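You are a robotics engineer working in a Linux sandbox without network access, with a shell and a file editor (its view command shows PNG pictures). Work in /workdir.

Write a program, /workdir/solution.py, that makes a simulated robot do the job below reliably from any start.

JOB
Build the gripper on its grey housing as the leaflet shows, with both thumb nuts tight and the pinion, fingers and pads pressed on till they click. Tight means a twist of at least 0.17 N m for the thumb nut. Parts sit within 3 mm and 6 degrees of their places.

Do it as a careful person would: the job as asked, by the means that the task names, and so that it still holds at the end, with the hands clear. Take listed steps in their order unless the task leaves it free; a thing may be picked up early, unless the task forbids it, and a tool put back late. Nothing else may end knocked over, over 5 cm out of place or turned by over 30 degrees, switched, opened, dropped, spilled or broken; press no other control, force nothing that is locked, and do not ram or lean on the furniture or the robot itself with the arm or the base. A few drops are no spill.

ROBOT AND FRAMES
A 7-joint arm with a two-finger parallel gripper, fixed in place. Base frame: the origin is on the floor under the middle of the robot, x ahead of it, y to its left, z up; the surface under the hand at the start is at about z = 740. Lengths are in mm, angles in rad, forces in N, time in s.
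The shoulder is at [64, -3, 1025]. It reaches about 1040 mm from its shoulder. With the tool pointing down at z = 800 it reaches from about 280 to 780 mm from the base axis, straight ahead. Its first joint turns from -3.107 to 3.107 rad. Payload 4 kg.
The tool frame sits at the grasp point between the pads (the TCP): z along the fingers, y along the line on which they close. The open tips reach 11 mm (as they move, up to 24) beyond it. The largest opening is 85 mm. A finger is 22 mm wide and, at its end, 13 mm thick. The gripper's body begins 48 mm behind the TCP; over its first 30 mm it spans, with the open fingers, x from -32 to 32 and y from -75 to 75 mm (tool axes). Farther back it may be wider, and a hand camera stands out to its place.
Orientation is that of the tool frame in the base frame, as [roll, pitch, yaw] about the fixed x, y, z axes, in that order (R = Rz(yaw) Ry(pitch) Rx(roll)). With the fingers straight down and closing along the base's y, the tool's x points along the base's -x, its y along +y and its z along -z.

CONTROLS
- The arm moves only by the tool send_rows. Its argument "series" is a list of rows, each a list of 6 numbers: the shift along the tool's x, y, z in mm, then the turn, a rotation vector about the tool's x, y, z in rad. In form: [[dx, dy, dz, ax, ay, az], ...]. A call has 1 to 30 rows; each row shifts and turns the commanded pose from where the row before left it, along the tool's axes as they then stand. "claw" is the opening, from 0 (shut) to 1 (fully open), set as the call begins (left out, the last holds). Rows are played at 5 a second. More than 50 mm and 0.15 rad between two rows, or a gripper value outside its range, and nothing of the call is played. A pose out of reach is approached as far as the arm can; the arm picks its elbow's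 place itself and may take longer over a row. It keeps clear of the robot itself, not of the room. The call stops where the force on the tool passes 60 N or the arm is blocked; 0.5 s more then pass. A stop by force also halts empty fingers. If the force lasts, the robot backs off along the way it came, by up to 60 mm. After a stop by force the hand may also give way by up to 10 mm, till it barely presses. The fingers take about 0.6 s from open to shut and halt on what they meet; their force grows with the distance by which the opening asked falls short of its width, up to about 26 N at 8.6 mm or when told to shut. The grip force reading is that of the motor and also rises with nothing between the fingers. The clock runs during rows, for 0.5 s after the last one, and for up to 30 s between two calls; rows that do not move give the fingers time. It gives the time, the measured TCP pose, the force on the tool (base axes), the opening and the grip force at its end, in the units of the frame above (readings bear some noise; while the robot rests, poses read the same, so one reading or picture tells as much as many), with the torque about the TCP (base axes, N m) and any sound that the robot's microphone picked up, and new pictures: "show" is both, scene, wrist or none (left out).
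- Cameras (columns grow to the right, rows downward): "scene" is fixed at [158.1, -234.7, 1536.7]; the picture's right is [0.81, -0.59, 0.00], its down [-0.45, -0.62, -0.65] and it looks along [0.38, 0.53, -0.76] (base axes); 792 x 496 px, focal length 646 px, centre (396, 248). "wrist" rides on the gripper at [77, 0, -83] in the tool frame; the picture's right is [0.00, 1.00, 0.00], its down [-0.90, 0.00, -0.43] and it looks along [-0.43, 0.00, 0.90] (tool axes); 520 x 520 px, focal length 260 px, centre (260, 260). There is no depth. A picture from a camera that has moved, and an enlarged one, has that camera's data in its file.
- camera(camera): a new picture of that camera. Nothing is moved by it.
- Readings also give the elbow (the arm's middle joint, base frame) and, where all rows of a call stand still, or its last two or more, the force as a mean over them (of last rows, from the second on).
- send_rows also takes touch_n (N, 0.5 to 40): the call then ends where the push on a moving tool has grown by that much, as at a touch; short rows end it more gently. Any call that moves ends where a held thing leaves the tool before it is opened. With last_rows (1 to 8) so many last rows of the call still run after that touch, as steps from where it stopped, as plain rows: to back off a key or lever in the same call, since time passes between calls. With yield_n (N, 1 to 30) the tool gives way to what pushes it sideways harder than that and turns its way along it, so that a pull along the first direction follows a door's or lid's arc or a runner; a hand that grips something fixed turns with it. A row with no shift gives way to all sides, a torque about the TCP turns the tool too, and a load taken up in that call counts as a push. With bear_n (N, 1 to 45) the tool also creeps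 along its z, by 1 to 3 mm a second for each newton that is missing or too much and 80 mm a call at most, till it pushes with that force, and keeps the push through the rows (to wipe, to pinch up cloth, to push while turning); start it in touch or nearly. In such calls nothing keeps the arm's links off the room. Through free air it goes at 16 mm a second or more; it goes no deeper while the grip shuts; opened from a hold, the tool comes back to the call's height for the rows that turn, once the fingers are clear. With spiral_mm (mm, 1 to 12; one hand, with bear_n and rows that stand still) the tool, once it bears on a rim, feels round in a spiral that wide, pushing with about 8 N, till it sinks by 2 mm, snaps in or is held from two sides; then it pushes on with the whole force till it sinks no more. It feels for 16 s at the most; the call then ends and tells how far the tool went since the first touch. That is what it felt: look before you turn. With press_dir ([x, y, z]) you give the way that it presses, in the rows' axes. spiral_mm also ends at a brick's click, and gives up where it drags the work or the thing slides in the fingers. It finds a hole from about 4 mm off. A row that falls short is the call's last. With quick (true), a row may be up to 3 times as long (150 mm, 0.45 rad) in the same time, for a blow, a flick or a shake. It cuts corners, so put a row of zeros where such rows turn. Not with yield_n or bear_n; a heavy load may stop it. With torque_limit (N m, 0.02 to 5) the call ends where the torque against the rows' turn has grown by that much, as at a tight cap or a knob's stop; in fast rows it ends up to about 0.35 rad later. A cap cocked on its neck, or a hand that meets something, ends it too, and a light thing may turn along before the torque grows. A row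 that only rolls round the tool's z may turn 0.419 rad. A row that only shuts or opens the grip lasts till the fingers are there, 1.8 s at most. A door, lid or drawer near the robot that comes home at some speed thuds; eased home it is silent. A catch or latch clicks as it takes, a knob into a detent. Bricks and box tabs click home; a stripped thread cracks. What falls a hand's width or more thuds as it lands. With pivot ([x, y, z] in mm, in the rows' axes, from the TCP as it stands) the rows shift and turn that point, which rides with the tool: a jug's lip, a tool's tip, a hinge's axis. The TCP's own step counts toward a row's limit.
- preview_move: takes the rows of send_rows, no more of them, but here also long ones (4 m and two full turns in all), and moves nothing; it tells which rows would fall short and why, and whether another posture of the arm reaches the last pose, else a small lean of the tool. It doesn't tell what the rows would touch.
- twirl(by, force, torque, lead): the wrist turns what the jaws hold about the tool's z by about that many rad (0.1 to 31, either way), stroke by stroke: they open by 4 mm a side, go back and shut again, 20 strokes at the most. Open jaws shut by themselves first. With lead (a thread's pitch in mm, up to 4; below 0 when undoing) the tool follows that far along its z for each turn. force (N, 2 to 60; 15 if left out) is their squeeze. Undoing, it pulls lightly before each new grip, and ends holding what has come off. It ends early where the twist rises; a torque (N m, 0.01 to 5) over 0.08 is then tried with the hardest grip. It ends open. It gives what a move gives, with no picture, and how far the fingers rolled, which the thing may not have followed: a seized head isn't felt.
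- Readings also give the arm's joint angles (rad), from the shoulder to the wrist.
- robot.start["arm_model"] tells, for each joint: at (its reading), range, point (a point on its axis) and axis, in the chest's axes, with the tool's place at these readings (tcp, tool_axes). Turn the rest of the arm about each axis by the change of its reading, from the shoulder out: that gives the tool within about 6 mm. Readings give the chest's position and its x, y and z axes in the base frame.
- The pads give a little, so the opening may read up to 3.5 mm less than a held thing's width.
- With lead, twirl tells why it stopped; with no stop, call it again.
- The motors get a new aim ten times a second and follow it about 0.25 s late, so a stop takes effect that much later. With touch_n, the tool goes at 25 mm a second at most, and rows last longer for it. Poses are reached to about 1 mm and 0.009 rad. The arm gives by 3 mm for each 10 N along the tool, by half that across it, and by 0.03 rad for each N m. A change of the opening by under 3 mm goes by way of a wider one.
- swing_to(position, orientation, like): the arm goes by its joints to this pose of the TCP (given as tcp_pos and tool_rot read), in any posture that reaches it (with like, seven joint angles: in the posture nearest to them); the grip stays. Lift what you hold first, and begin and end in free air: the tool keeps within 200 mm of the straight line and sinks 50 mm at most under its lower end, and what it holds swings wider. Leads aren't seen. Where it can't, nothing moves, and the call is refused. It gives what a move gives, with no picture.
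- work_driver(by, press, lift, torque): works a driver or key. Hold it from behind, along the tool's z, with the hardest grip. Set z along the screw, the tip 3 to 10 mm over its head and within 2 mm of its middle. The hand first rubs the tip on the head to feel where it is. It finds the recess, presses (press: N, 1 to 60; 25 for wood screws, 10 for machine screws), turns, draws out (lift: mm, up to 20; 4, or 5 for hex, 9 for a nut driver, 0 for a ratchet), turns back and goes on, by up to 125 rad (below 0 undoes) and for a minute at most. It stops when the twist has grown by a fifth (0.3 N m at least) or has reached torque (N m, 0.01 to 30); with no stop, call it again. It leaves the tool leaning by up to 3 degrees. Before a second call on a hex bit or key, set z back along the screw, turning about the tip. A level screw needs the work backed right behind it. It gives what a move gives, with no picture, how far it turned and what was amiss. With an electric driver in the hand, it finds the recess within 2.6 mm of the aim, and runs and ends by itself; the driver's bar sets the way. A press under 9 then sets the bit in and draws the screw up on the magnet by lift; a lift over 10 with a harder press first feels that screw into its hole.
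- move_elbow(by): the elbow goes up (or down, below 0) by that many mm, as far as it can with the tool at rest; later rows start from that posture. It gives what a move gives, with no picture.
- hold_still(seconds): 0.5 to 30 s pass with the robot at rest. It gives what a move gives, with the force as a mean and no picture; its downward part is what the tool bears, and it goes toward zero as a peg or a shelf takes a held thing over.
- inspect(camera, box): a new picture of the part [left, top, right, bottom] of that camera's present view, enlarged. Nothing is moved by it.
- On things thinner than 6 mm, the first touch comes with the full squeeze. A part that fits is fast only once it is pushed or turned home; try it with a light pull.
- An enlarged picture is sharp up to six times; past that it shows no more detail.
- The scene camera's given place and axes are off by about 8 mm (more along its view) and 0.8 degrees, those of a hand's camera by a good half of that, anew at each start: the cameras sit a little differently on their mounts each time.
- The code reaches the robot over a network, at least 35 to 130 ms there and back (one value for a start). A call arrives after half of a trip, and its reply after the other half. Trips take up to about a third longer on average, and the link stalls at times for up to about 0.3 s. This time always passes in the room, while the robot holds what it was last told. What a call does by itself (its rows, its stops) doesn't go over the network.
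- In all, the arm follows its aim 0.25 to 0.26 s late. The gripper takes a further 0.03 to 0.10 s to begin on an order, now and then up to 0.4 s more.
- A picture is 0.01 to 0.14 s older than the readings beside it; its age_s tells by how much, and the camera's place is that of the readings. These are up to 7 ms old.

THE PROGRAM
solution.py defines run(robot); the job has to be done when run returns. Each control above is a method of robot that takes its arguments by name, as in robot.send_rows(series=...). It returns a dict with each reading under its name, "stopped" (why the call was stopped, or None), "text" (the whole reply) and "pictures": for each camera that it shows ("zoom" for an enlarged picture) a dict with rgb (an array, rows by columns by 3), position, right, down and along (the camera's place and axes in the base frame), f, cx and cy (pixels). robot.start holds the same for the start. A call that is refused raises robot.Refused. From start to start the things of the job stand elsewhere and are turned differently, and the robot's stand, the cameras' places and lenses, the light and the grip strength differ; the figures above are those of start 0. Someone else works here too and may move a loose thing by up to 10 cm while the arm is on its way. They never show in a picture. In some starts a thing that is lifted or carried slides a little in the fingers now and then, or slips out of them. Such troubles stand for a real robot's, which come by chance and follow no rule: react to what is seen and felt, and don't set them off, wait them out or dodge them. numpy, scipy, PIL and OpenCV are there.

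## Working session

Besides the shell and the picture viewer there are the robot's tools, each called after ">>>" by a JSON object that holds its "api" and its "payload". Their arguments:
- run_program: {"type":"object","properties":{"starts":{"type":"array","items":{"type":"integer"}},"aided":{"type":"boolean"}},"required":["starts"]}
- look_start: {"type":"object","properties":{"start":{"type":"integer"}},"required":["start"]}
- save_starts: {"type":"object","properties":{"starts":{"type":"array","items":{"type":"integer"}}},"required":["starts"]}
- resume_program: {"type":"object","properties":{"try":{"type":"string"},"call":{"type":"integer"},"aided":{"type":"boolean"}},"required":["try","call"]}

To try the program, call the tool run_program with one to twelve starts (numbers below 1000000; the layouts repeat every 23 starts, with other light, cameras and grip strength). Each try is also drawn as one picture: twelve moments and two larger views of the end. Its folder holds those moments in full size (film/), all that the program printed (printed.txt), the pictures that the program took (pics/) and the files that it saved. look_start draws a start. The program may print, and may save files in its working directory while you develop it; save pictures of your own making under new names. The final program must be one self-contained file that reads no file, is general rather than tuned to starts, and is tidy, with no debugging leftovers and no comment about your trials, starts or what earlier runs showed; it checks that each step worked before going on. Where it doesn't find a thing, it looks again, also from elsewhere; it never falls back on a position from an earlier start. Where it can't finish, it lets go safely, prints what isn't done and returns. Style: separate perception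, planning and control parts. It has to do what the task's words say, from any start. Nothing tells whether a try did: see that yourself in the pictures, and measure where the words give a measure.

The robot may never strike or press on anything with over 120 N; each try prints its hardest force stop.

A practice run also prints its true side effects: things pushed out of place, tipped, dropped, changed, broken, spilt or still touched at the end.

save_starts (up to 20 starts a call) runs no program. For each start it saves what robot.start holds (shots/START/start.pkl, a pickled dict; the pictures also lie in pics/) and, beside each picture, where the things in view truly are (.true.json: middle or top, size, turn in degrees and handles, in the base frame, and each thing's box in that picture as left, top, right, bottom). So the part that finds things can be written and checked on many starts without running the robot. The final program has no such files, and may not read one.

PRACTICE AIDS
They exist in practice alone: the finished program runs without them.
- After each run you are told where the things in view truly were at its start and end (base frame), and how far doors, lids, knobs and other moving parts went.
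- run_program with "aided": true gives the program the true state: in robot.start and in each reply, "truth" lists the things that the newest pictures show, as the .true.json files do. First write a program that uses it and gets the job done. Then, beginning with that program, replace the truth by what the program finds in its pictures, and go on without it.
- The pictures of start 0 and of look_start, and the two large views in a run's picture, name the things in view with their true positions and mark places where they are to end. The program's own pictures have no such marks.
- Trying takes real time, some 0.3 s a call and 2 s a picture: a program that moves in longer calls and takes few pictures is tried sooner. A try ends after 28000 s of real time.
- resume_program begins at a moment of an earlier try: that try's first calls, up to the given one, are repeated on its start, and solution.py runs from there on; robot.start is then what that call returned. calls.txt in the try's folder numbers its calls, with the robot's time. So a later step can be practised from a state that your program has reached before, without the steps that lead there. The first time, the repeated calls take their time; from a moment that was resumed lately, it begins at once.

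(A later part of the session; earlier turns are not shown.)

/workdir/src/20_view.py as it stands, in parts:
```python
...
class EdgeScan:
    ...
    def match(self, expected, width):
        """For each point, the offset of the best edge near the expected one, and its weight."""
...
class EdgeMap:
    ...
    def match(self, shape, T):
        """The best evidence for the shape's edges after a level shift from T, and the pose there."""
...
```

```bash
cd /workdir; cat src/50_job.py; cat dev/spy.py; cat dev/build.sh dev/ed.py dev/lib.py dev/log.sh
```

```text
# ----------------------------------------------------------------------------
# Control: the job
# ----------------------------------------------------------------------------

CALIBRATION_VIEWS = [
    Outlook(3.14, 250, (0, -0.55, 1)), Outlook(1.9, 220, lean=(0.4, 0)),
    Outlook(1.5, 250, (0, 0.55, 1)), Outlook(0.6, 220, Z, (0, -0.4)),
    Outlook(3.14, 250, (0, 0.55, 1)), Outlook(4.4, 220, lean=(-0.4, 0)),
    Outlook(4.8, 250, (0, -0.55, 1))]
OPPOSITE_VIEWS = [Outlook(np.pi + k * 1.57, 190, (-0.42, 0, 1)) for k in (1, -1)]
SURVEY_PLACES = [(0, 0), (270, 0), (-270, 0), (-200, 130), (200, 130), (200, -130), (-200, -130),
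                 (-450, 0), (450, 0)]
TRIES_PER_PART = 16
TIGHTENING_TORQUE = 0.26


class GiveUp(Exception):
    """The job can't be finished."""


class Assembler:
    """Fits the parts one by one, looking afresh after every step and every mishap."""

    def __init__(self, robot):
        self.robot, self.arm = robot, Arm(robot)
        self.scene = Scene(self.arm.picture)
        self.planner = Planner(self.arm.kinematics, self.scene)
        self.load = self.just_seen = None

    def build(self):
        self.find_housing()
        self.survey()
        for part in self.planner.hemmed_in():
            self.attempt(self.shift, part)
        for part in self.scene.parts:
            for _ in range(TRIES_PER_PART):
                if not part.placed:
                    self.attempt(self.fetch, part)
                if part.placed:
                    self.attempt(self.finish, part)
                if part.done:
                    break
            else:
                raise GiveUp(f"the {part.name} could not be fitted")

    def attempt(self, step, *arguments):
        """Do a step; after a mishap, get the hand empty and clear for the next one."""
        for _ in range(4):
            try:
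                return step(*arguments)
            except Trouble as trouble:
                print(f"Trouble: {trouble}.")
                if isinstance(trouble, Dropped):
                    self.lose_load()
                step, arguments = self.clear_hand, ()
        raise GiveUp("the hand could not be got clear")

    def fetch(self, part):
        """Put a part on its mate, or else bring it to where or how it can be taken for that."""
        if part.base and part.base is not self.just_seen:
            self.true_up(part.base)
        self.locate(part)
        move = self.planner.fitting(part, part.T)
        if not move:
            self.shift(part, located=True)
        elif self.scene.is_on_mate(part):
            self.take(part, move.grasp)
            self.put_on(part, move.end, lined_up=True)
        else:
            self.pick(part, move.grasp)
            self.put_on(part, move.end)

    def shift(self, part, waiting=(), located=False):
        """Move a loose part to a free place, or else a neighbour that is in the way of that."""
        if not located:
            self.locate(part)
        move = self.planner.shifting(part, waiting)
        blocker = self.planner.blocker(part, move, waiting)
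        if blocker:
            self.shift(blocker, (*waiting, part))
        elif move:
            self.pick(part, move.grasp)
            self.set_down(move.end)
        else:
            part.sure = False
            part.doubts.append(part.T)
            raise Trouble(f"there is no way to take the {part.name}")

    def finish(self, part):
        if part.fastening == "screw":
            self.tighten(part)
        part.placed = part.done = self.true_up(part) and self.scene.is_seated(part)
        if not part.done:
            raise Trouble(f"the {part.name} does not sit right")

    # Moving about

    def travel(self, goal):
        """Go up, across and down to a pose near the bench or the assembly."""
        arm, planner, opening = self.arm, self.planner, self.arm.opening
        climb = planner.above(arm.aim, opening, self.load)
        descent = planner.above(goal, opening, self.load)[::-1]
        way = climb[3::3] + climb[-1:]
        if self.load or not planner.may_swing(climb[-1], descent[0], opening):
            way += planner.crossing(climb[-1], descent[0], opening, self.load)
        if len(way) > 1 or len(climb) > 1:
            arm.glide(way, 160 if self.load else 240)
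        arm.swing(descent[0])
        if len(descent) > 1:
            arm.glide(descent[3::3] + [goal], touch_n=8)

    def look_from(self, point, wish):
        goal = self.planner.outlook(point, wish, self.arm.mount, self.arm.opening)
        if goal is not None:
            self.travel(goal)
        return goal is not None

    def clear_hand(self):
        """Put down whatever is held, and rise clear."""
        if self.load:
            self.arm.glide([shifted(self.arm.aim, 20 * Z)])
            place = self.planner.resting_place(self.load, self.arm.opening)
            if place is None:
                raise Trouble("there is nowhere to put the part down")
            self.set_down(place)
        self.arm.glide(self.planner.above(self.arm.aim, self.arm.opening)[::-3][::-1])

    # Looking

    def find_housing(self):
        """Find the housing, and calibrate the hand camera on it."""
        arm, scene = self.arm, self.scene
        picture = self.robot.start["pictures"]["scene"]
        guess = spot_housing(View(picture, stated_camera(picture)))
        places = [550 * turn(Z * angle) @ X for angle in (0, 0.6, -0.6, 1.2, -1.2)]
        arm.grip(20)
        for place in places if guess is None else [guess[:3, 3]] + places:
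            arm.swing(self.planner.overhead(place))
            if not scene.look_for_housing():
                continue
            shots = []
            for wish in CALIBRATION_VIEWS:
                if self.look_from(apply(scene.H, CHANNEL_Z * Z), wish):
                    shots.append((arm.picture(apply(scene.H, 1.1 * HOUSING.corners)), arm.T))
            mount = scene.settle_housing(shots, arm.mount)
            if mount is not None:
                arm.mount = mount
                return
            arm.glide([self.planner.overhead(arm.T[:3, 3])])
        raise GiveUp("the housing was not found")

    def survey(self):
        """Look over the bench till every part is found."""
        for i, place in enumerate(SURVEY_PLACES):
            if i >= 3 and all(part.sure for part in self.scene.parts):
                return
            self.attempt(self.look_over, apply(self.scene.H, (*place, 0)), Outlook(np.pi, 400))

    def look_over(self, point, wish, sought=None):
        if self.look_from(point, wish):
            self.scene.look_round(sought)

    def look_closely(self, part):
        """Look at a loose part from its best side; whether it is there."""
        goal = self.planner.best_outlook(part, self.arm.mount, self.arm.opening)
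        if goal is not None:
            self.travel(goal)
            self.scene.look_round()
        return part.sure and (goal is None or self.scene.confirm(part) is not False)

    def locate(self, part):
        """Look for a loose part where it was last, then round there, then all over the bench."""
        if part.sure and self.look_closely(part):
            return
        looks = [(apply(self.scene.H, (*place, 0)), Outlook(np.pi + yaw, 400))
                 for yaw in (0, 1.2, -1.2) for place in SURVEY_PLACES]
        if part.T is not None:
            last = part.place * LEVEL + Z * self.scene.bench
            looks = [(last, Outlook(np.pi + yaw, distance, (-0.1, 0, 1))) for yaw, distance
                     in ((0, 340), (1.5, 340), (-1.5, 340), (2.5, 300), (0, 260))] + looks
        for point, wish in looks:
            self.look_over(point, wish, part)
            if part.sure and self.look_closely(part):
                return
        raise GiveUp(f"the {part.name} was not found")

    def examine(self, part):
        """Measure a part on the assembly from two sides; whether it was seen there."""
        top = apply(part.T, part.shape.middle * LEVEL + (part.shape.high[2] - 8) * Z)
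        wishes = OPPOSITE_VIEWS[::1 if self.arm.joints[6] > 0 else -1]
        views = [self.scene.close_view(part, part.T, 6)
                 for wish in wishes if self.look_from(top, wish)]
        self.just_seen = part
        return self.scene.on_seat(part, views)

    def check_load(self):
        """See how the held part sits in the fingers now."""
        part, G = self.load
        if self.arm.opening < 2:
            raise Dropped(f"the {part.name} is no longer in the fingers")
        seen = self.scene.in_hand(part, G, self.arm.T)
        if seen is not None:
            self.load = Load(part, seen)

    def lose_load(self):
        """Take a dropped part to be on its mate if it was over that, else somewhere below."""
        if self.load:
            (part, G), self.load = self.load, None
            part.T, part.sure = self.arm.T @ G, False
            seat = max(part.alike(self.planner.seat(part)),
                       key=lambda T: np.trace(inverse(T) @ part.T))
            part.T = seat if np.hypot(*(part.T - seat)[:2, 3]) < 8 \
                else shifted(part.T, Z * (self.scene.bench - part.T[2, 3]))

    # Taking and putting down

    def take(self, part, grasp):
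        arm, planned = self.arm, part.T
        back = pose(-grasp.approach * Z)
        arm.grip(grasp.opening)
        self.travel(part.T @ inverse(grasp.before) @ back)
        if self.scene.confirm(part) is False or not is_near(part.T, planned, 5, 0.35):
            part.mishaps.append(grasp.before)
            raise Trouble(f"the {part.name} is not where it was seen")
        tool = part.T @ inverse(grasp.before)
        arm.swing(tool @ back)
        fault = None
        if arm.follow([tool], 25, rest=1, touch_n=5) and (inverse(tool) @ arm.T)[2, 3] < -2.5:
            fault = "met something on the way to"
        else:
            G = shifted(grasp.G, (inverse(arm.T) @ part.T - grasp.before)[:3, 3] * (X + Z))
            arm.grip(0)
            if not grasp.width - 4 < arm.opening < max(grasp.width + 2, grasp.opening - 12):
                fault = "did not close as planned on"
                arm.grip(grasp.opening)
        if fault:
            part.mishaps.append(grasp.before)
            arm.glide([tool @ back])
            raise Trouble(f"the fingers {fault} the {part.name}")
        self.load, part.doubts, part.mishaps = Load(part, G), [], []

    def pick(self, part, grasp):
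        self.take(part, grasp)
        freed = shifted(self.arm.aim, grasp.escape + 2 * Z)
        if grasp.escape.any():
            self.arm.glide([shifted(self.arm.aim, 2 * Z), freed], 40)
        self.arm.glide([shifted(freed, 23 * Z)], 80)

    def set_down(self, T):
        part = self.load.part
        self.travel(shifted(T, 15 * Z) @ inverse(self.load.G))
        self.check_load()
        self.arm.follow([shifted(T, -4 * Z) @ inverse(self.load.G)], 12, touch_n=3)
        self.release()
        part.T = T

    def release(self):
        """Ease the push, open the fingers and draw back."""
        arm, (part, G) = self.arm, self.load
        if arm.force[2] > 3:
            arm.follow([shifted(arm.aim, Z * 0.4 * (arm.force[2] - 2))], rest=1)
        part.T, self.load = arm.T @ G, None
        arm.grip(arm.opening + RELEASE_SLACK)
        arm.glide([arm.aim @ pose(-25 * Z)], 80)

    # Fitting

    def height_over(self, seat):
        return (self.arm.T @ self.load.G - seat)[2, 3]

    def put_on(self, part, seat, lined_up=False):
        """Bring the held part home, trying again a little to each side if it doesn't go."""
        self.just_seen = None
        for offset in ((0, 0), (0, 0), (0, 1), (0, -1), (1.2, 0), (-1.2, 0)):
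            if not lined_up:
                self.line_up(part, seat @ pose((*offset, 0)))
            if self.insert(part, seat):
                part.placed = True
                self.release()
                return
            rise, lined_up = part.entry + 6 - self.height_over(seat), False
            self.arm.glide([shifted(self.arm.T, max(rise, 3) * Z)], 30)
        raise Trouble(f"the {part.name} did not go on")

    def line_up(self, part, seat):
        self.travel(shifted(seat, (part.entry + 10) * Z) @ inverse(self.load.G))
        self.check_load()
        tool = seat @ inverse(self.load.G)
        if not self.planner.can_leave(part, tool, self.arm.opening, 0.5):
            raise Trouble(f"the {part.name} has slid too far in the fingers")
        self.arm.swing(shifted(tool, (part.entry + 3) * Z))

    def insert(self, part, seat):
        """Lower the held part on to its mate; whether it went home, or a nut took the thread."""
        arm = self.arm
        bottom = shifted(arm.aim, -Z * (self.height_over(seat) + 3))
        arm.sounds.clear()
        arm.follow([bottom], 12, touch_n=3)
        if part.fastening == "screw":
            return self.start_thread(seat)
        if self.height_over(seat) > 2 and "snap" not in arm.sounds:
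            arm.follow([bottom], 10, touch_n=4)
        if self.height_over(seat) > 3 and part.shape.radius < 50:
            arm.send([STILL] * 5, bear_n=10, spiral_mm=3)
        if part.fastening is None:
            return self.height_over(seat) < 2
        for force in (8, 14, 22):
            if "snap" not in arm.sounds and self.height_over(seat) < 4:
                arm.send([STILL] * 8, bear_n=force)
        return "snap" in arm.sounds

    def start_thread(self, seat):
        """Turn the held nut under a light push; whether it then holds against a light pull."""
        arm = self.arm
        arm.follow([turned(arm.aim, -Z * 3.0, seat[:3, 3])], bear_n=4)
        arm.follow([shifted(arm.T, 4.5 * Z)], 10, rest=3)
        holds = arm.force[2] < -2
        if holds:
            arm.follow([shifted(arm.aim, -4 * Z)], 10, rest=1)
        return holds

    def tighten(self, nut):
        """Run a started nut down its thread till the twist has twice risen well past the mark."""
        arm, seat, tool = self.arm, self.planner.seat(nut), self.planner.twirling(nut)
        arm.grip(nut.grips[0].width + 12)
        self.travel(shifted(tool, 15 * Z))
        arm.swing(shifted(tool, 15 * Z))
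        arm.glide([tool], touch_n=6)
        left, rises = 2 * np.pi * max(0.0, (nut.T - seat)[2, 3]) / THREAD_PITCH, 0
        for _ in range(10):
            by = 1.5 if rises else np.clip(left + 6, 6, 31)
            rolled, stopped = arm.twirl(by, TIGHTENING_TORQUE)
            left, rises = left - rolled, rises + ("twist" in (stopped or ""))
            if rises == 2:
                break
        nut.T = seat
        arm.glide([shifted(arm.aim, 25 * Z)])
        if rises < 2:
            nut.placed = self.examine(nut)
            raise Trouble(f"the {nut.name} did not get tight")

    def true_up(self, part):
        """Measure a placed part, and bring it back if the gears have run off; whether it's seen."""
        for _ in range(3):
            if not self.examine(part):
                return False
            motion = self.scene.run_off(part)
            plan = motion is not None and self.planner.fitting(part, part.T)
            if not plan:
                break
            self.take(part, plan.grasp)
            self.arm.follow([inverse(motion) @ self.arm.aim], 5, rate=0.1, rest=2, touch_n=12)
            self.release()
        return True


def run(robot):
    assembler = Assembler(robot)
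    try:
        assembler.build()
    except (GiveUp, Trouble) as reason:
        print(f"Stopped: {reason}.")
    missing = [part.name for part in assembler.scene.parts if not part.done]
    print("Not done: " + ", ".join(missing) if missing else "The gripper is built.")


# ---- development logging ----
import pickle, time, traceback, gzip
def P6(T): return np.round(T[:3,3],2).tolist(),np.round(turn_vector(T),3).tolist()
class Spy:
    def __init__(s,r): s.r=r; s.start=r.start; s.Refused=r.Refused; s.n=0; s.t=0
    def __getattr__(s,k):
        f=getattr(s.r,k)
        def g(**a):
            try: d=f(**a)
            except s.r.Refused as e:
                s.n+=1; print('  REFUSED',k,e,{x:y for x,y in a.items() if x!='series'}); raise
            s.n+=1
            if k in('send_rows','swing_to','twirl','hold_still'):
                known=('time_s','tcp_pos','tool_rot','force','ft_torque','opening','finger_force','joint angles','elbow','chest','mean force','joints allow','force stops','stops so far')
                extra=[l[:75].replace('the force on the tool changed by as much as was asked','TOUCH') for l in d['text'].split('\n') if not l.startswith(known)]
                o=' '.join(f'{x}={y:.3g}' for x,y in a.items() if x not in('series','like','position','orientation'))
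                q=d['joint angles']
                print(f"    #{s.n} {k[:5]}{len(a.get('series',[])) or ''} {o or ''} t={d['time_s']:.0f} p={d['tcp_pos']} F={d.get('mean force',d['force'])} M={d['ft_torque'][2]} o={d['opening']} j3={q[2]:.2f} j7={q[6]:.2f}",*extra)
                s.t=d['time_s']
            return d
        return g
def draw(v,shape,T,gain=1.3,im=None):
    e=EdgeScan(v,shape,T,1)
    if im is None: im=np.clip(v.rgb*gain,0,255).astype(np.uint8).copy()
    o,w=e.match(np.zeros(len(e.points)),.3)
    for p,a,b in zip(e.pixels,o,w): cv2.circle(im,tuple(np.rint(p*16).astype(int).tolist()),14,(255,255,0) if b>0.3 and abs(a)<max(.9,.35*e.scale) else (255,0,255),-1,cv2.LINE_AA,4)
    return im
_n=[0]; _fits=[]; _A=[None]
def show(name,im):
    _n[0]+=1; name=f'd{_n[0]:03d}_{name}'.replace(' ','_'); cv2.imwrite(name+'.jpg',im[...,::-1]); return name
def FS(f): return 'None' if f is None else f'{f.share:.2f}/{f.outline_share:.2f}/{f.shown:.2f}'
_fit_pose=fit_pose
def fit_pose(views,shape,T,*a,**k):
    f=_fit_pose(views,shape,T,*a,**k); _fits.append((views,shape,T,f)); return f
def hook(cls,name,after=None,before=None):
    f=getattr(cls,name)
    @functools.wraps(f)
    def g(self,*a,**k):
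        if before: before(self,*a)
        n=len(_fits); t=time.process_time(); r=f(self,*a,**k)
        if after: after(self,r,_fits[n:],time.process_time()-t,*a)
        return r
    setattr(cls,name,g)
def pic(tag,part,fits,T=None):
    fits=[x for x in fits if x[3]]
    if not fits: return ''
    vs,sh,T0,f=max(fits,key=lambda x:x[3].merit)
    return show(tag+'_'+part.name[:11],np.hstack([draw(v,sh,f.T if T is None else T) for v in vs]))
hook(Scene,'_tell_pose',lambda s,r,fits,t,part,*g:print(f'  tell {part.name} {FS(r)} n={len(fits)} {t:.1f}s',r and (np.round(apply(r.T,part.shape.middle),1).tolist(),round(np.degrees(yaw_of(r.T))),round(np.degrees(tilt_of(r.T)))),[round(x[3].merit) for x in fits if x[3]],pic('tell',part,fits)))
hook(Scene,'confirm',lambda s,r,fits,t,part:print(f'  confirm {part.name} {FS(fits[0][3])}',fits[0][3] and P6(inverse(fits[0][2])@fits[0][3].T),pic('confirm',part,fits)))
hook(Scene,'in_hand',lambda s,r,fits,t,part,G,tool:print(f'  inhand {part.name}',[(FS(x[3]),x[3] and np.round((inverse(tool)@x[3].T-G)[:3,3],2).tolist(),x[3] and np.round(turn_vector(inverse(tool)@x[3].T@inverse(G)),3).tolist()) for x in fits],pic('hand',part,fits,None if r is None else tool@r)))
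hook(Scene,'on_seat',lambda s,r,fits,t,part,views:print(f'  onseat {part.name} {FS(fits[0][3])} views={len(views)} off',np.round(apply(s.error(part),apply(part.seat,part.shape.middle))-apply(part.seat,part.shape.middle),2).tolist(),np.round(np.degrees(turn_vector(s.error(part))),1).tolist(),pic('seat',part,fits)))
hook(Scene,'look_round',lambda s,r,fits,t,*a:print(f'  looked {t:.1f}s unsure:',[p.name for p in s.parts if not p.sure]))
hook(Scene,'settle_housing',lambda s,r,fits,t,shots,m:print(f'  housing {t:.1f}s',P6(s.H),r is not None and P6(inverse(m)@r),[round(float(Fit(s.H,[EdgeScan(v,HOUSING,s.H,1)]).share),2) for v,_ in shots]))
hook(Planner,'fitting',lambda s,r,fits,t,part,T:T is part.T and print(f'  fitting {part.name} {t:.1f}s',r and (r[0].width,round(r[0].opening),round(r[0].approach),round(float(r[0].cost),2),np.round(r[0].escape).tolist())))
hook(Planner,'shifting',lambda s,r,fits,t,part,*a:print(f'  shifting {part.name} {t:.1f}s',r and (r[0].width,round(r[0].opening),round(float(r[0].cost),2),'tilt',round(180-np.degrees(tilt_of(part.T@inverse(r[0].before)))),round(180-np.degrees(tilt_of(r[1]@inverse(r[0].G)))),'esc',np.round(r[0].escape).tolist(),P6(r[1]))))
def _state(s):
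    return dict(H=s.scene.H,mount=s.arm.mount,terrain=(s.scene.terrain.frame,np.packbits(s.scene.terrain.bare),s.scene.terrain.heights.astype(np.uint16)),parts=[(p.T,p.sure,p.placed,p.done) for p in s.scene.parts],chest=s.robot.start['chest position'],aim=s.arm.aim,model=s.robot.start['arm_model'],lens={k:v for k,v in s.robot.start['pictures']['wrist'].items() if k!='rgb'})
def _adv(s,part):
    print(f'== {part.name} (call {s.robot.n}, t={s.robot.t:.0f}, cpu {time.process_time():.0f})'); pickle.dump(_state(s),gzip.open(f'state{s.robot.n:04d}.pkl.gz','wb'))
hook(Assembler,'fetch',before=_adv)
hook(Assembler,'finish',before=_adv)
hook(Assembler,'shift',before=lambda s,part,*a:_adv(s,part))
hook(Assembler,'insert',lambda s,r,fits,t,part,seat:print('  insert',r,P6(inverse(seat)@s.arm.T@s.load.G),s.arm.sounds))
hook(Assembler,'survey',lambda s,*a:show('terrain',np.dstack([s.scene.terrain.heights*.85,s.scene.terrain.bare*200,0*s.scene.terrain.bare]).astype(np.uint8)))
_views=[]
def _keep(s,v,fits,t,*a):
    _views.append(dict(call=s.robot.n,camera=v.camera,tool=s.T,opening=s.opening,f=v.f,cx=v.centre[0]+.5,cy=v.centre[1]+.5)); pickle.dump(_views,open('views.pkl','wb'))
hook(Arm,'picture',_keep)
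_run=run
def run(robot):
    try: _run(Spy(robot))
    except Exception: print(traceback.format_exc())
    print('cpu',time.process_time())
#!/bin/bash
# build.sh        -> final file;  build.sh dev [extra.py] -> with logging
cd /workdir
if [ "$1" = dev ]; then cat src/*.py dev/spy.py ${2:+dev/$2} > solution.py; else cat src/*.py > solution.py; fi
python3 -m py_compile solution.py && python3 -m pyflakes solution.py 2>/dev/null; wc -l solution.py
def sub(p,a,b,cnt=1):
    p='/workdir/src/'+p; s=open(p).read(); assert a in s,(p,a); open(p,'w').write(s.replace(a,b,cnt))
def between(p,a,b,new):
    p='/workdir/src/'+p; s=open(p).read(); i=s.index(a); j=s.index(b,i) if b else len(s); open(p,'w').write(s[:i]+new+s[j:])
G,K,V,F,S,P,A,J='10_geometry.py 15_kit.py 20_view.py 30_find.py 35_scene.py 38_plan.py 40_arm.py 50_job.py'.split()
import glob,json,pickle,sys,time,gzip
for f in sorted(glob.glob('/workdir/src/*.py')): exec(compile(open(f).read(),f,'exec'))
_s=open('/workdir/dev/spy.py').read(); exec(_s[:_s.index('_n=[0]')])
def FS(f): return 'None' if f is None else f'{f.share:.2f}/{f.outline_share:.2f}/{f.shown:.2f}'
sys.path.insert(0,'/workdir/dev')
from mont import mont
def load(i):
    d=pickle.load(open(f'/workdir/shots/{i}/start.pkl','rb'))
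    t={}
    for c in('scene','wrist'):
        for x in json.load(open(f'/workdir/shots/{i}/pics/000_{c}.true.json'))['things']:
            t.setdefault((x['name'],*x['centre']),x)[c]=x.get('box')
    return d,list(t.values())
from PIL import Image
def runviews(R,mount=None):
    out=[]; m0=None
    for j in sorted(glob.glob(f'/workdir/runs/{R}*/pics/*.json')):
        if 'true' in j: continue
        p=json.load(open(j)); p['rgb']=np.array(Image.open(j[:-4]+'png').convert('RGB')); v=View(p,stated_camera(p)); v.name=j.split('/')[-1]; out.append(v)
    return out

def rundir(R): return sorted(glob.glob(f'/workdir/runs/{R}*'))[-1]+'/'
def myviews(R):
    """call number -> View with the calibrated camera"""
    D=rundir(R); recs=pickle.load(open(D+'views.pkl','rb')); files=sorted((f for f in glob.glob(D+'pics/*.png') if not f.split('/')[-1].startswith('000')),key=lambda f:int(f.split('/')[-1].split('_')[0]))
    out={}
    for r,f in zip(recs,files[len(files)-len(recs):]):
        r['rgb']=np.array(Image.open(f).convert('RGB')); v=View(r,r['camera'],[(hand_model(round(r['opening']))[0],r['tool'])]); v.tool=r['tool']; v.file=f; out[r['call']]=v
    return out
def mystate(R,n):
    st=pickle.load(gzip.open(rundir(R)+f'state{n:04d}.pkl.gz')); sc=Scene(None); sc.H=st['H']; sc.terrain=Terrain(st['terrain'][0])
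    sc.terrain.bare=np.unpackbits(st['terrain'][1])[:361*361].reshape(361,361); sc.terrain.heights=st['terrain'][2].astype(float)
    for p,x in zip(sc.parts,st['parts']): p.T,p.sure,p.placed,p.done=x
    return sc,Planner(Kinematics({'arm_model':st['model'],'chest position':st.get('chest',[0,0,1024.6])}),sc),st
#!/bin/bash
# log.sh RUN [all] : compact log
R=$(ls -d /workdir/runs/$1* | tail -1)
if [ "$2" = all ]; then cut -c1-210 $R/printed.txt; else grep -vE "^    #.*(swing|claw=|send_[0-9]+  t=|touch_n=8|touch_n=5 ).*j7=[-0-9.]+$" $R/printed.txt | grep -vE "looked .*\[\]" | cut -c1-200; fi
```

```bash
cd /workdir; ls runs | tail -20; ls dev; ls runs/024*/ | head -30; ls start0 start0/pics shots | head -60
```

```text
022_start13
022_start14
022_start15
022_start16
022_start18
022_start19
022_start20
022_start21
023_start24
023_start32
023_start40
023_start45
024_start29
024_start31
024_start34
024_start35
024_start36
024_start39
024_start42
024_start44
H.pkl
a1.py
a2.py
base0.py
build.sh
col.py
dbg.py
dims.py
dimstate.pkl
e1.py
e2.py
e3.py
e4.py
e5.py
e6.py
e7.py
e8.py
e9.py
ed.py
fitdims.py
last.sh
lib.py
log.sh
mk.sh
mont.py
old
ortho.py
s17.py
spy.py
states.py
survey.py
t1.py
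te.py
te2.py
th.py
tn.py
tn2.py
tn3.py
tn4.py
tp.py
tp2.py
tplan.py
tri.py
runs/024_start29/:
calls.txt
d001_tell_cover.jpg
d002_tell_blue_rack.jpg
d003_tell_red_rack.jpg
d004_tell_blue_finger.jpg
d005_tell_red_finger.jpg
d006_tell_servo.jpg
d007_tell_sensor_pad.jpg
d008_tell_sensor_pad.jpg
d009_tell_rubber_pad.jpg
d010_tell_rubber_pad.jpg
d011_tell_thumb_nut_a.jpg
d012_tell_thumb_nut_a.jpg
d013_tell_sensor_pad.jpg
d014_tell_rubber_pad.jpg
d015_tell_pinion.jpg
d016_terrain.jpg
d017_confirm_rubber_pad.jpg
d018_confirm_servo.jpg
d019_confirm_servo.jpg
d020_hand_servo.jpg
d021_confirm_servo.jpg
d022_confirm_servo.jpg
d023_hand_servo.jpg
d024_seat_servo.jpg
d025_confirm_pinion.jpg
d026_confirm_pinion.jpg
d027_hand_pinion.jpg
d028_confirm_pinion.jpg
shots:
0
1
10
11
12
13
14
15
16
17
18
19
2
20
21
22
3
4
5
6
7
8
9

start0:
pics

start0/pics:
000_scene.json
000_scene.png
000_wrist.json
000_wrist.png
```

View /workdir/start0/pics/000_scene.png

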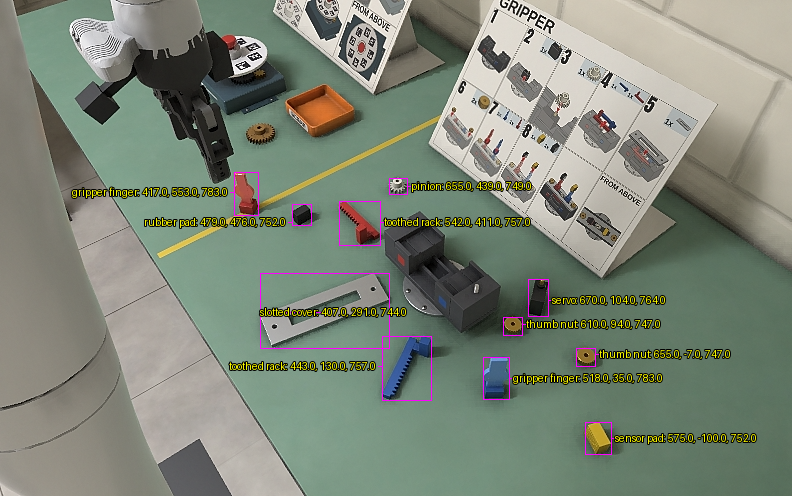

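```bash
cd /workdir; grep -h "inhand" runs/02[234]*/printed.txt | python3 -c "
import sys,re,collections
d=collections.defaultdict(list)
for l in sys.stdin:
    n=l.split('[')[0][9:].strip(); s=re.findall(r\"'(\d\.\d+)/(\d\.\d+)/(\d\.\d+)'\",l)
    d[n].append([[float(x) for x in t] for t in s])
import numpy as np
for n,v in d.items():
    a=np.array([x for x in v if len(x)==2]); b=a[:,:,0].max(1)
    print(n,len(v),'steady',np.round(np.percentile(a[:,0,0],[0,10,50,100]),2),'best',np.round(np.sort(b)[:5],2),'shown',np.round(np.percentile(a[:,0,2],[0,50]),2))
"; grep -h "onseat" runs/02[34]*/printed.txt | python3 -c "
import sys,re,collections,numpy as np
d=collections.defaultdict(list)
for l in sys.stdin:
    m=re.match(r'  onseat (.*) (\d\.\d+)/(\d\.\d+)/(\d\.\d+)',l)
    if m: d[m[1]].append(float(m[2]))
for n,v in d.items(): print(n,len(v),np.sort(v)[:6],np.median(v))
"; grep -h "Trouble" runs/02[34]*/printed.txt | sort | uniq -c
```

```text
servo 16 steady [0.68 0.74 0.84 0.95] best [0.68 0.69 0.81 0.82 0.82] shown [0.79 0.88]
cover 15 steady [0.21 0.74 0.82 0.96] best [0.37 0.74 0.75 0.76 0.76] shown [0.62 0.82]
pinion 111 steady [0.38 0.47 0.55 0.92] best [0.4  0.41 0.41 0.44 0.45] shown [0.39 0.68]
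blue rack 12 steady [0.57 0.73 0.76 0.95] best [0.82 0.82 0.83 0.83 0.83] shown [0.4  0.93]
red rack 15 steady [0.63 0.64 0.72 0.9 ] best [0.68 0.7  0.71 0.74 0.74] shown [0.36 0.66]
thumb nut at the blue end 13 steady [0.68 0.76 0.97 1.  ] best [0.86 0.88 0.9  0.92 0.93] shown [0.88 0.97]
thumb nut at the red end 13 steady [0.75 0.79 0.91 0.99] best [0.89 0.89 0.91 0.91 0.91] shown [0.88 0.98]
blue finger 15 steady [0.46 0.69 0.78 0.93] best [0.71 0.73 0.73 0.78 0.78] shown [0.35 0.83]
red finger 14 steady [0.72 0.75 0.8  0.91] best [0.76 0.76 0.76 0.78 0.78] shown [0.37 0.83]
sensor pad 13 steady [0.76 0.77 0.86 0.93] best [0.86 0.86 0.86 0.86 0.87] shown [0.71 0.85]
rubber pad 14 steady [0.41 0.67 0.78 0.98] best [0.44 0.78 0.8  0.82 0.83] shown [0.84 0.84]
servo 27 [0.53 0.54 0.56 0.56 0.56 0.57] 0.58
pinion 23 [0.7  0.74 0.79 0.86 0.87 0.88] 0.89
blue rack 22 [0.6  0.69 0.7  0.73 0.77 0.78] 0.825
red rack 23 [0.71 0.79 0.79 0.8  0.81 0.81] 0.84
cover 11 [0.62 0.71 0.74 0.76 0.8  0.83] 0.83
thumb nut at the blue end 11 [0.85 0.85 0.85 0.89 0.9  0.94] 0.94
thumb nut at the red end 11 [0.81 0.84 0.85 0.91 0.91 0.94] 0.94
blue finger 22 [0.64 0.67 0.67 0.72 0.75 0.75] 0.77
red finger 22 [0.67 0.69 0.71 0.72 0.72 0.74] 0.805
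sensor pad 11 [0.77 0.82 0.93 0.93 0.96 0.99] 0.99
rubber pad 11 [0.62 0.97 0.97 0.97 0.97 0.98] 0.98
     13 Trouble: a move did not get through (it fell short).
      1 Trouble: swing_to was refused: it found no way there; nothing moved.
      1 Trouble: the cover is not where it was seen.
      1 Trouble: the fingers did not close as planned on the thumb nut at the red end.
      1 Trouble: the part slipped out of the fingers.
      8 Trouble: the pinion did not go on.
      1 Trouble: the red rack is not where it was seen.
      1 Trouble: the thumb nut at the red end is not where it was seen.
      1 Trouble: there is no way to take the rubber pad.
```

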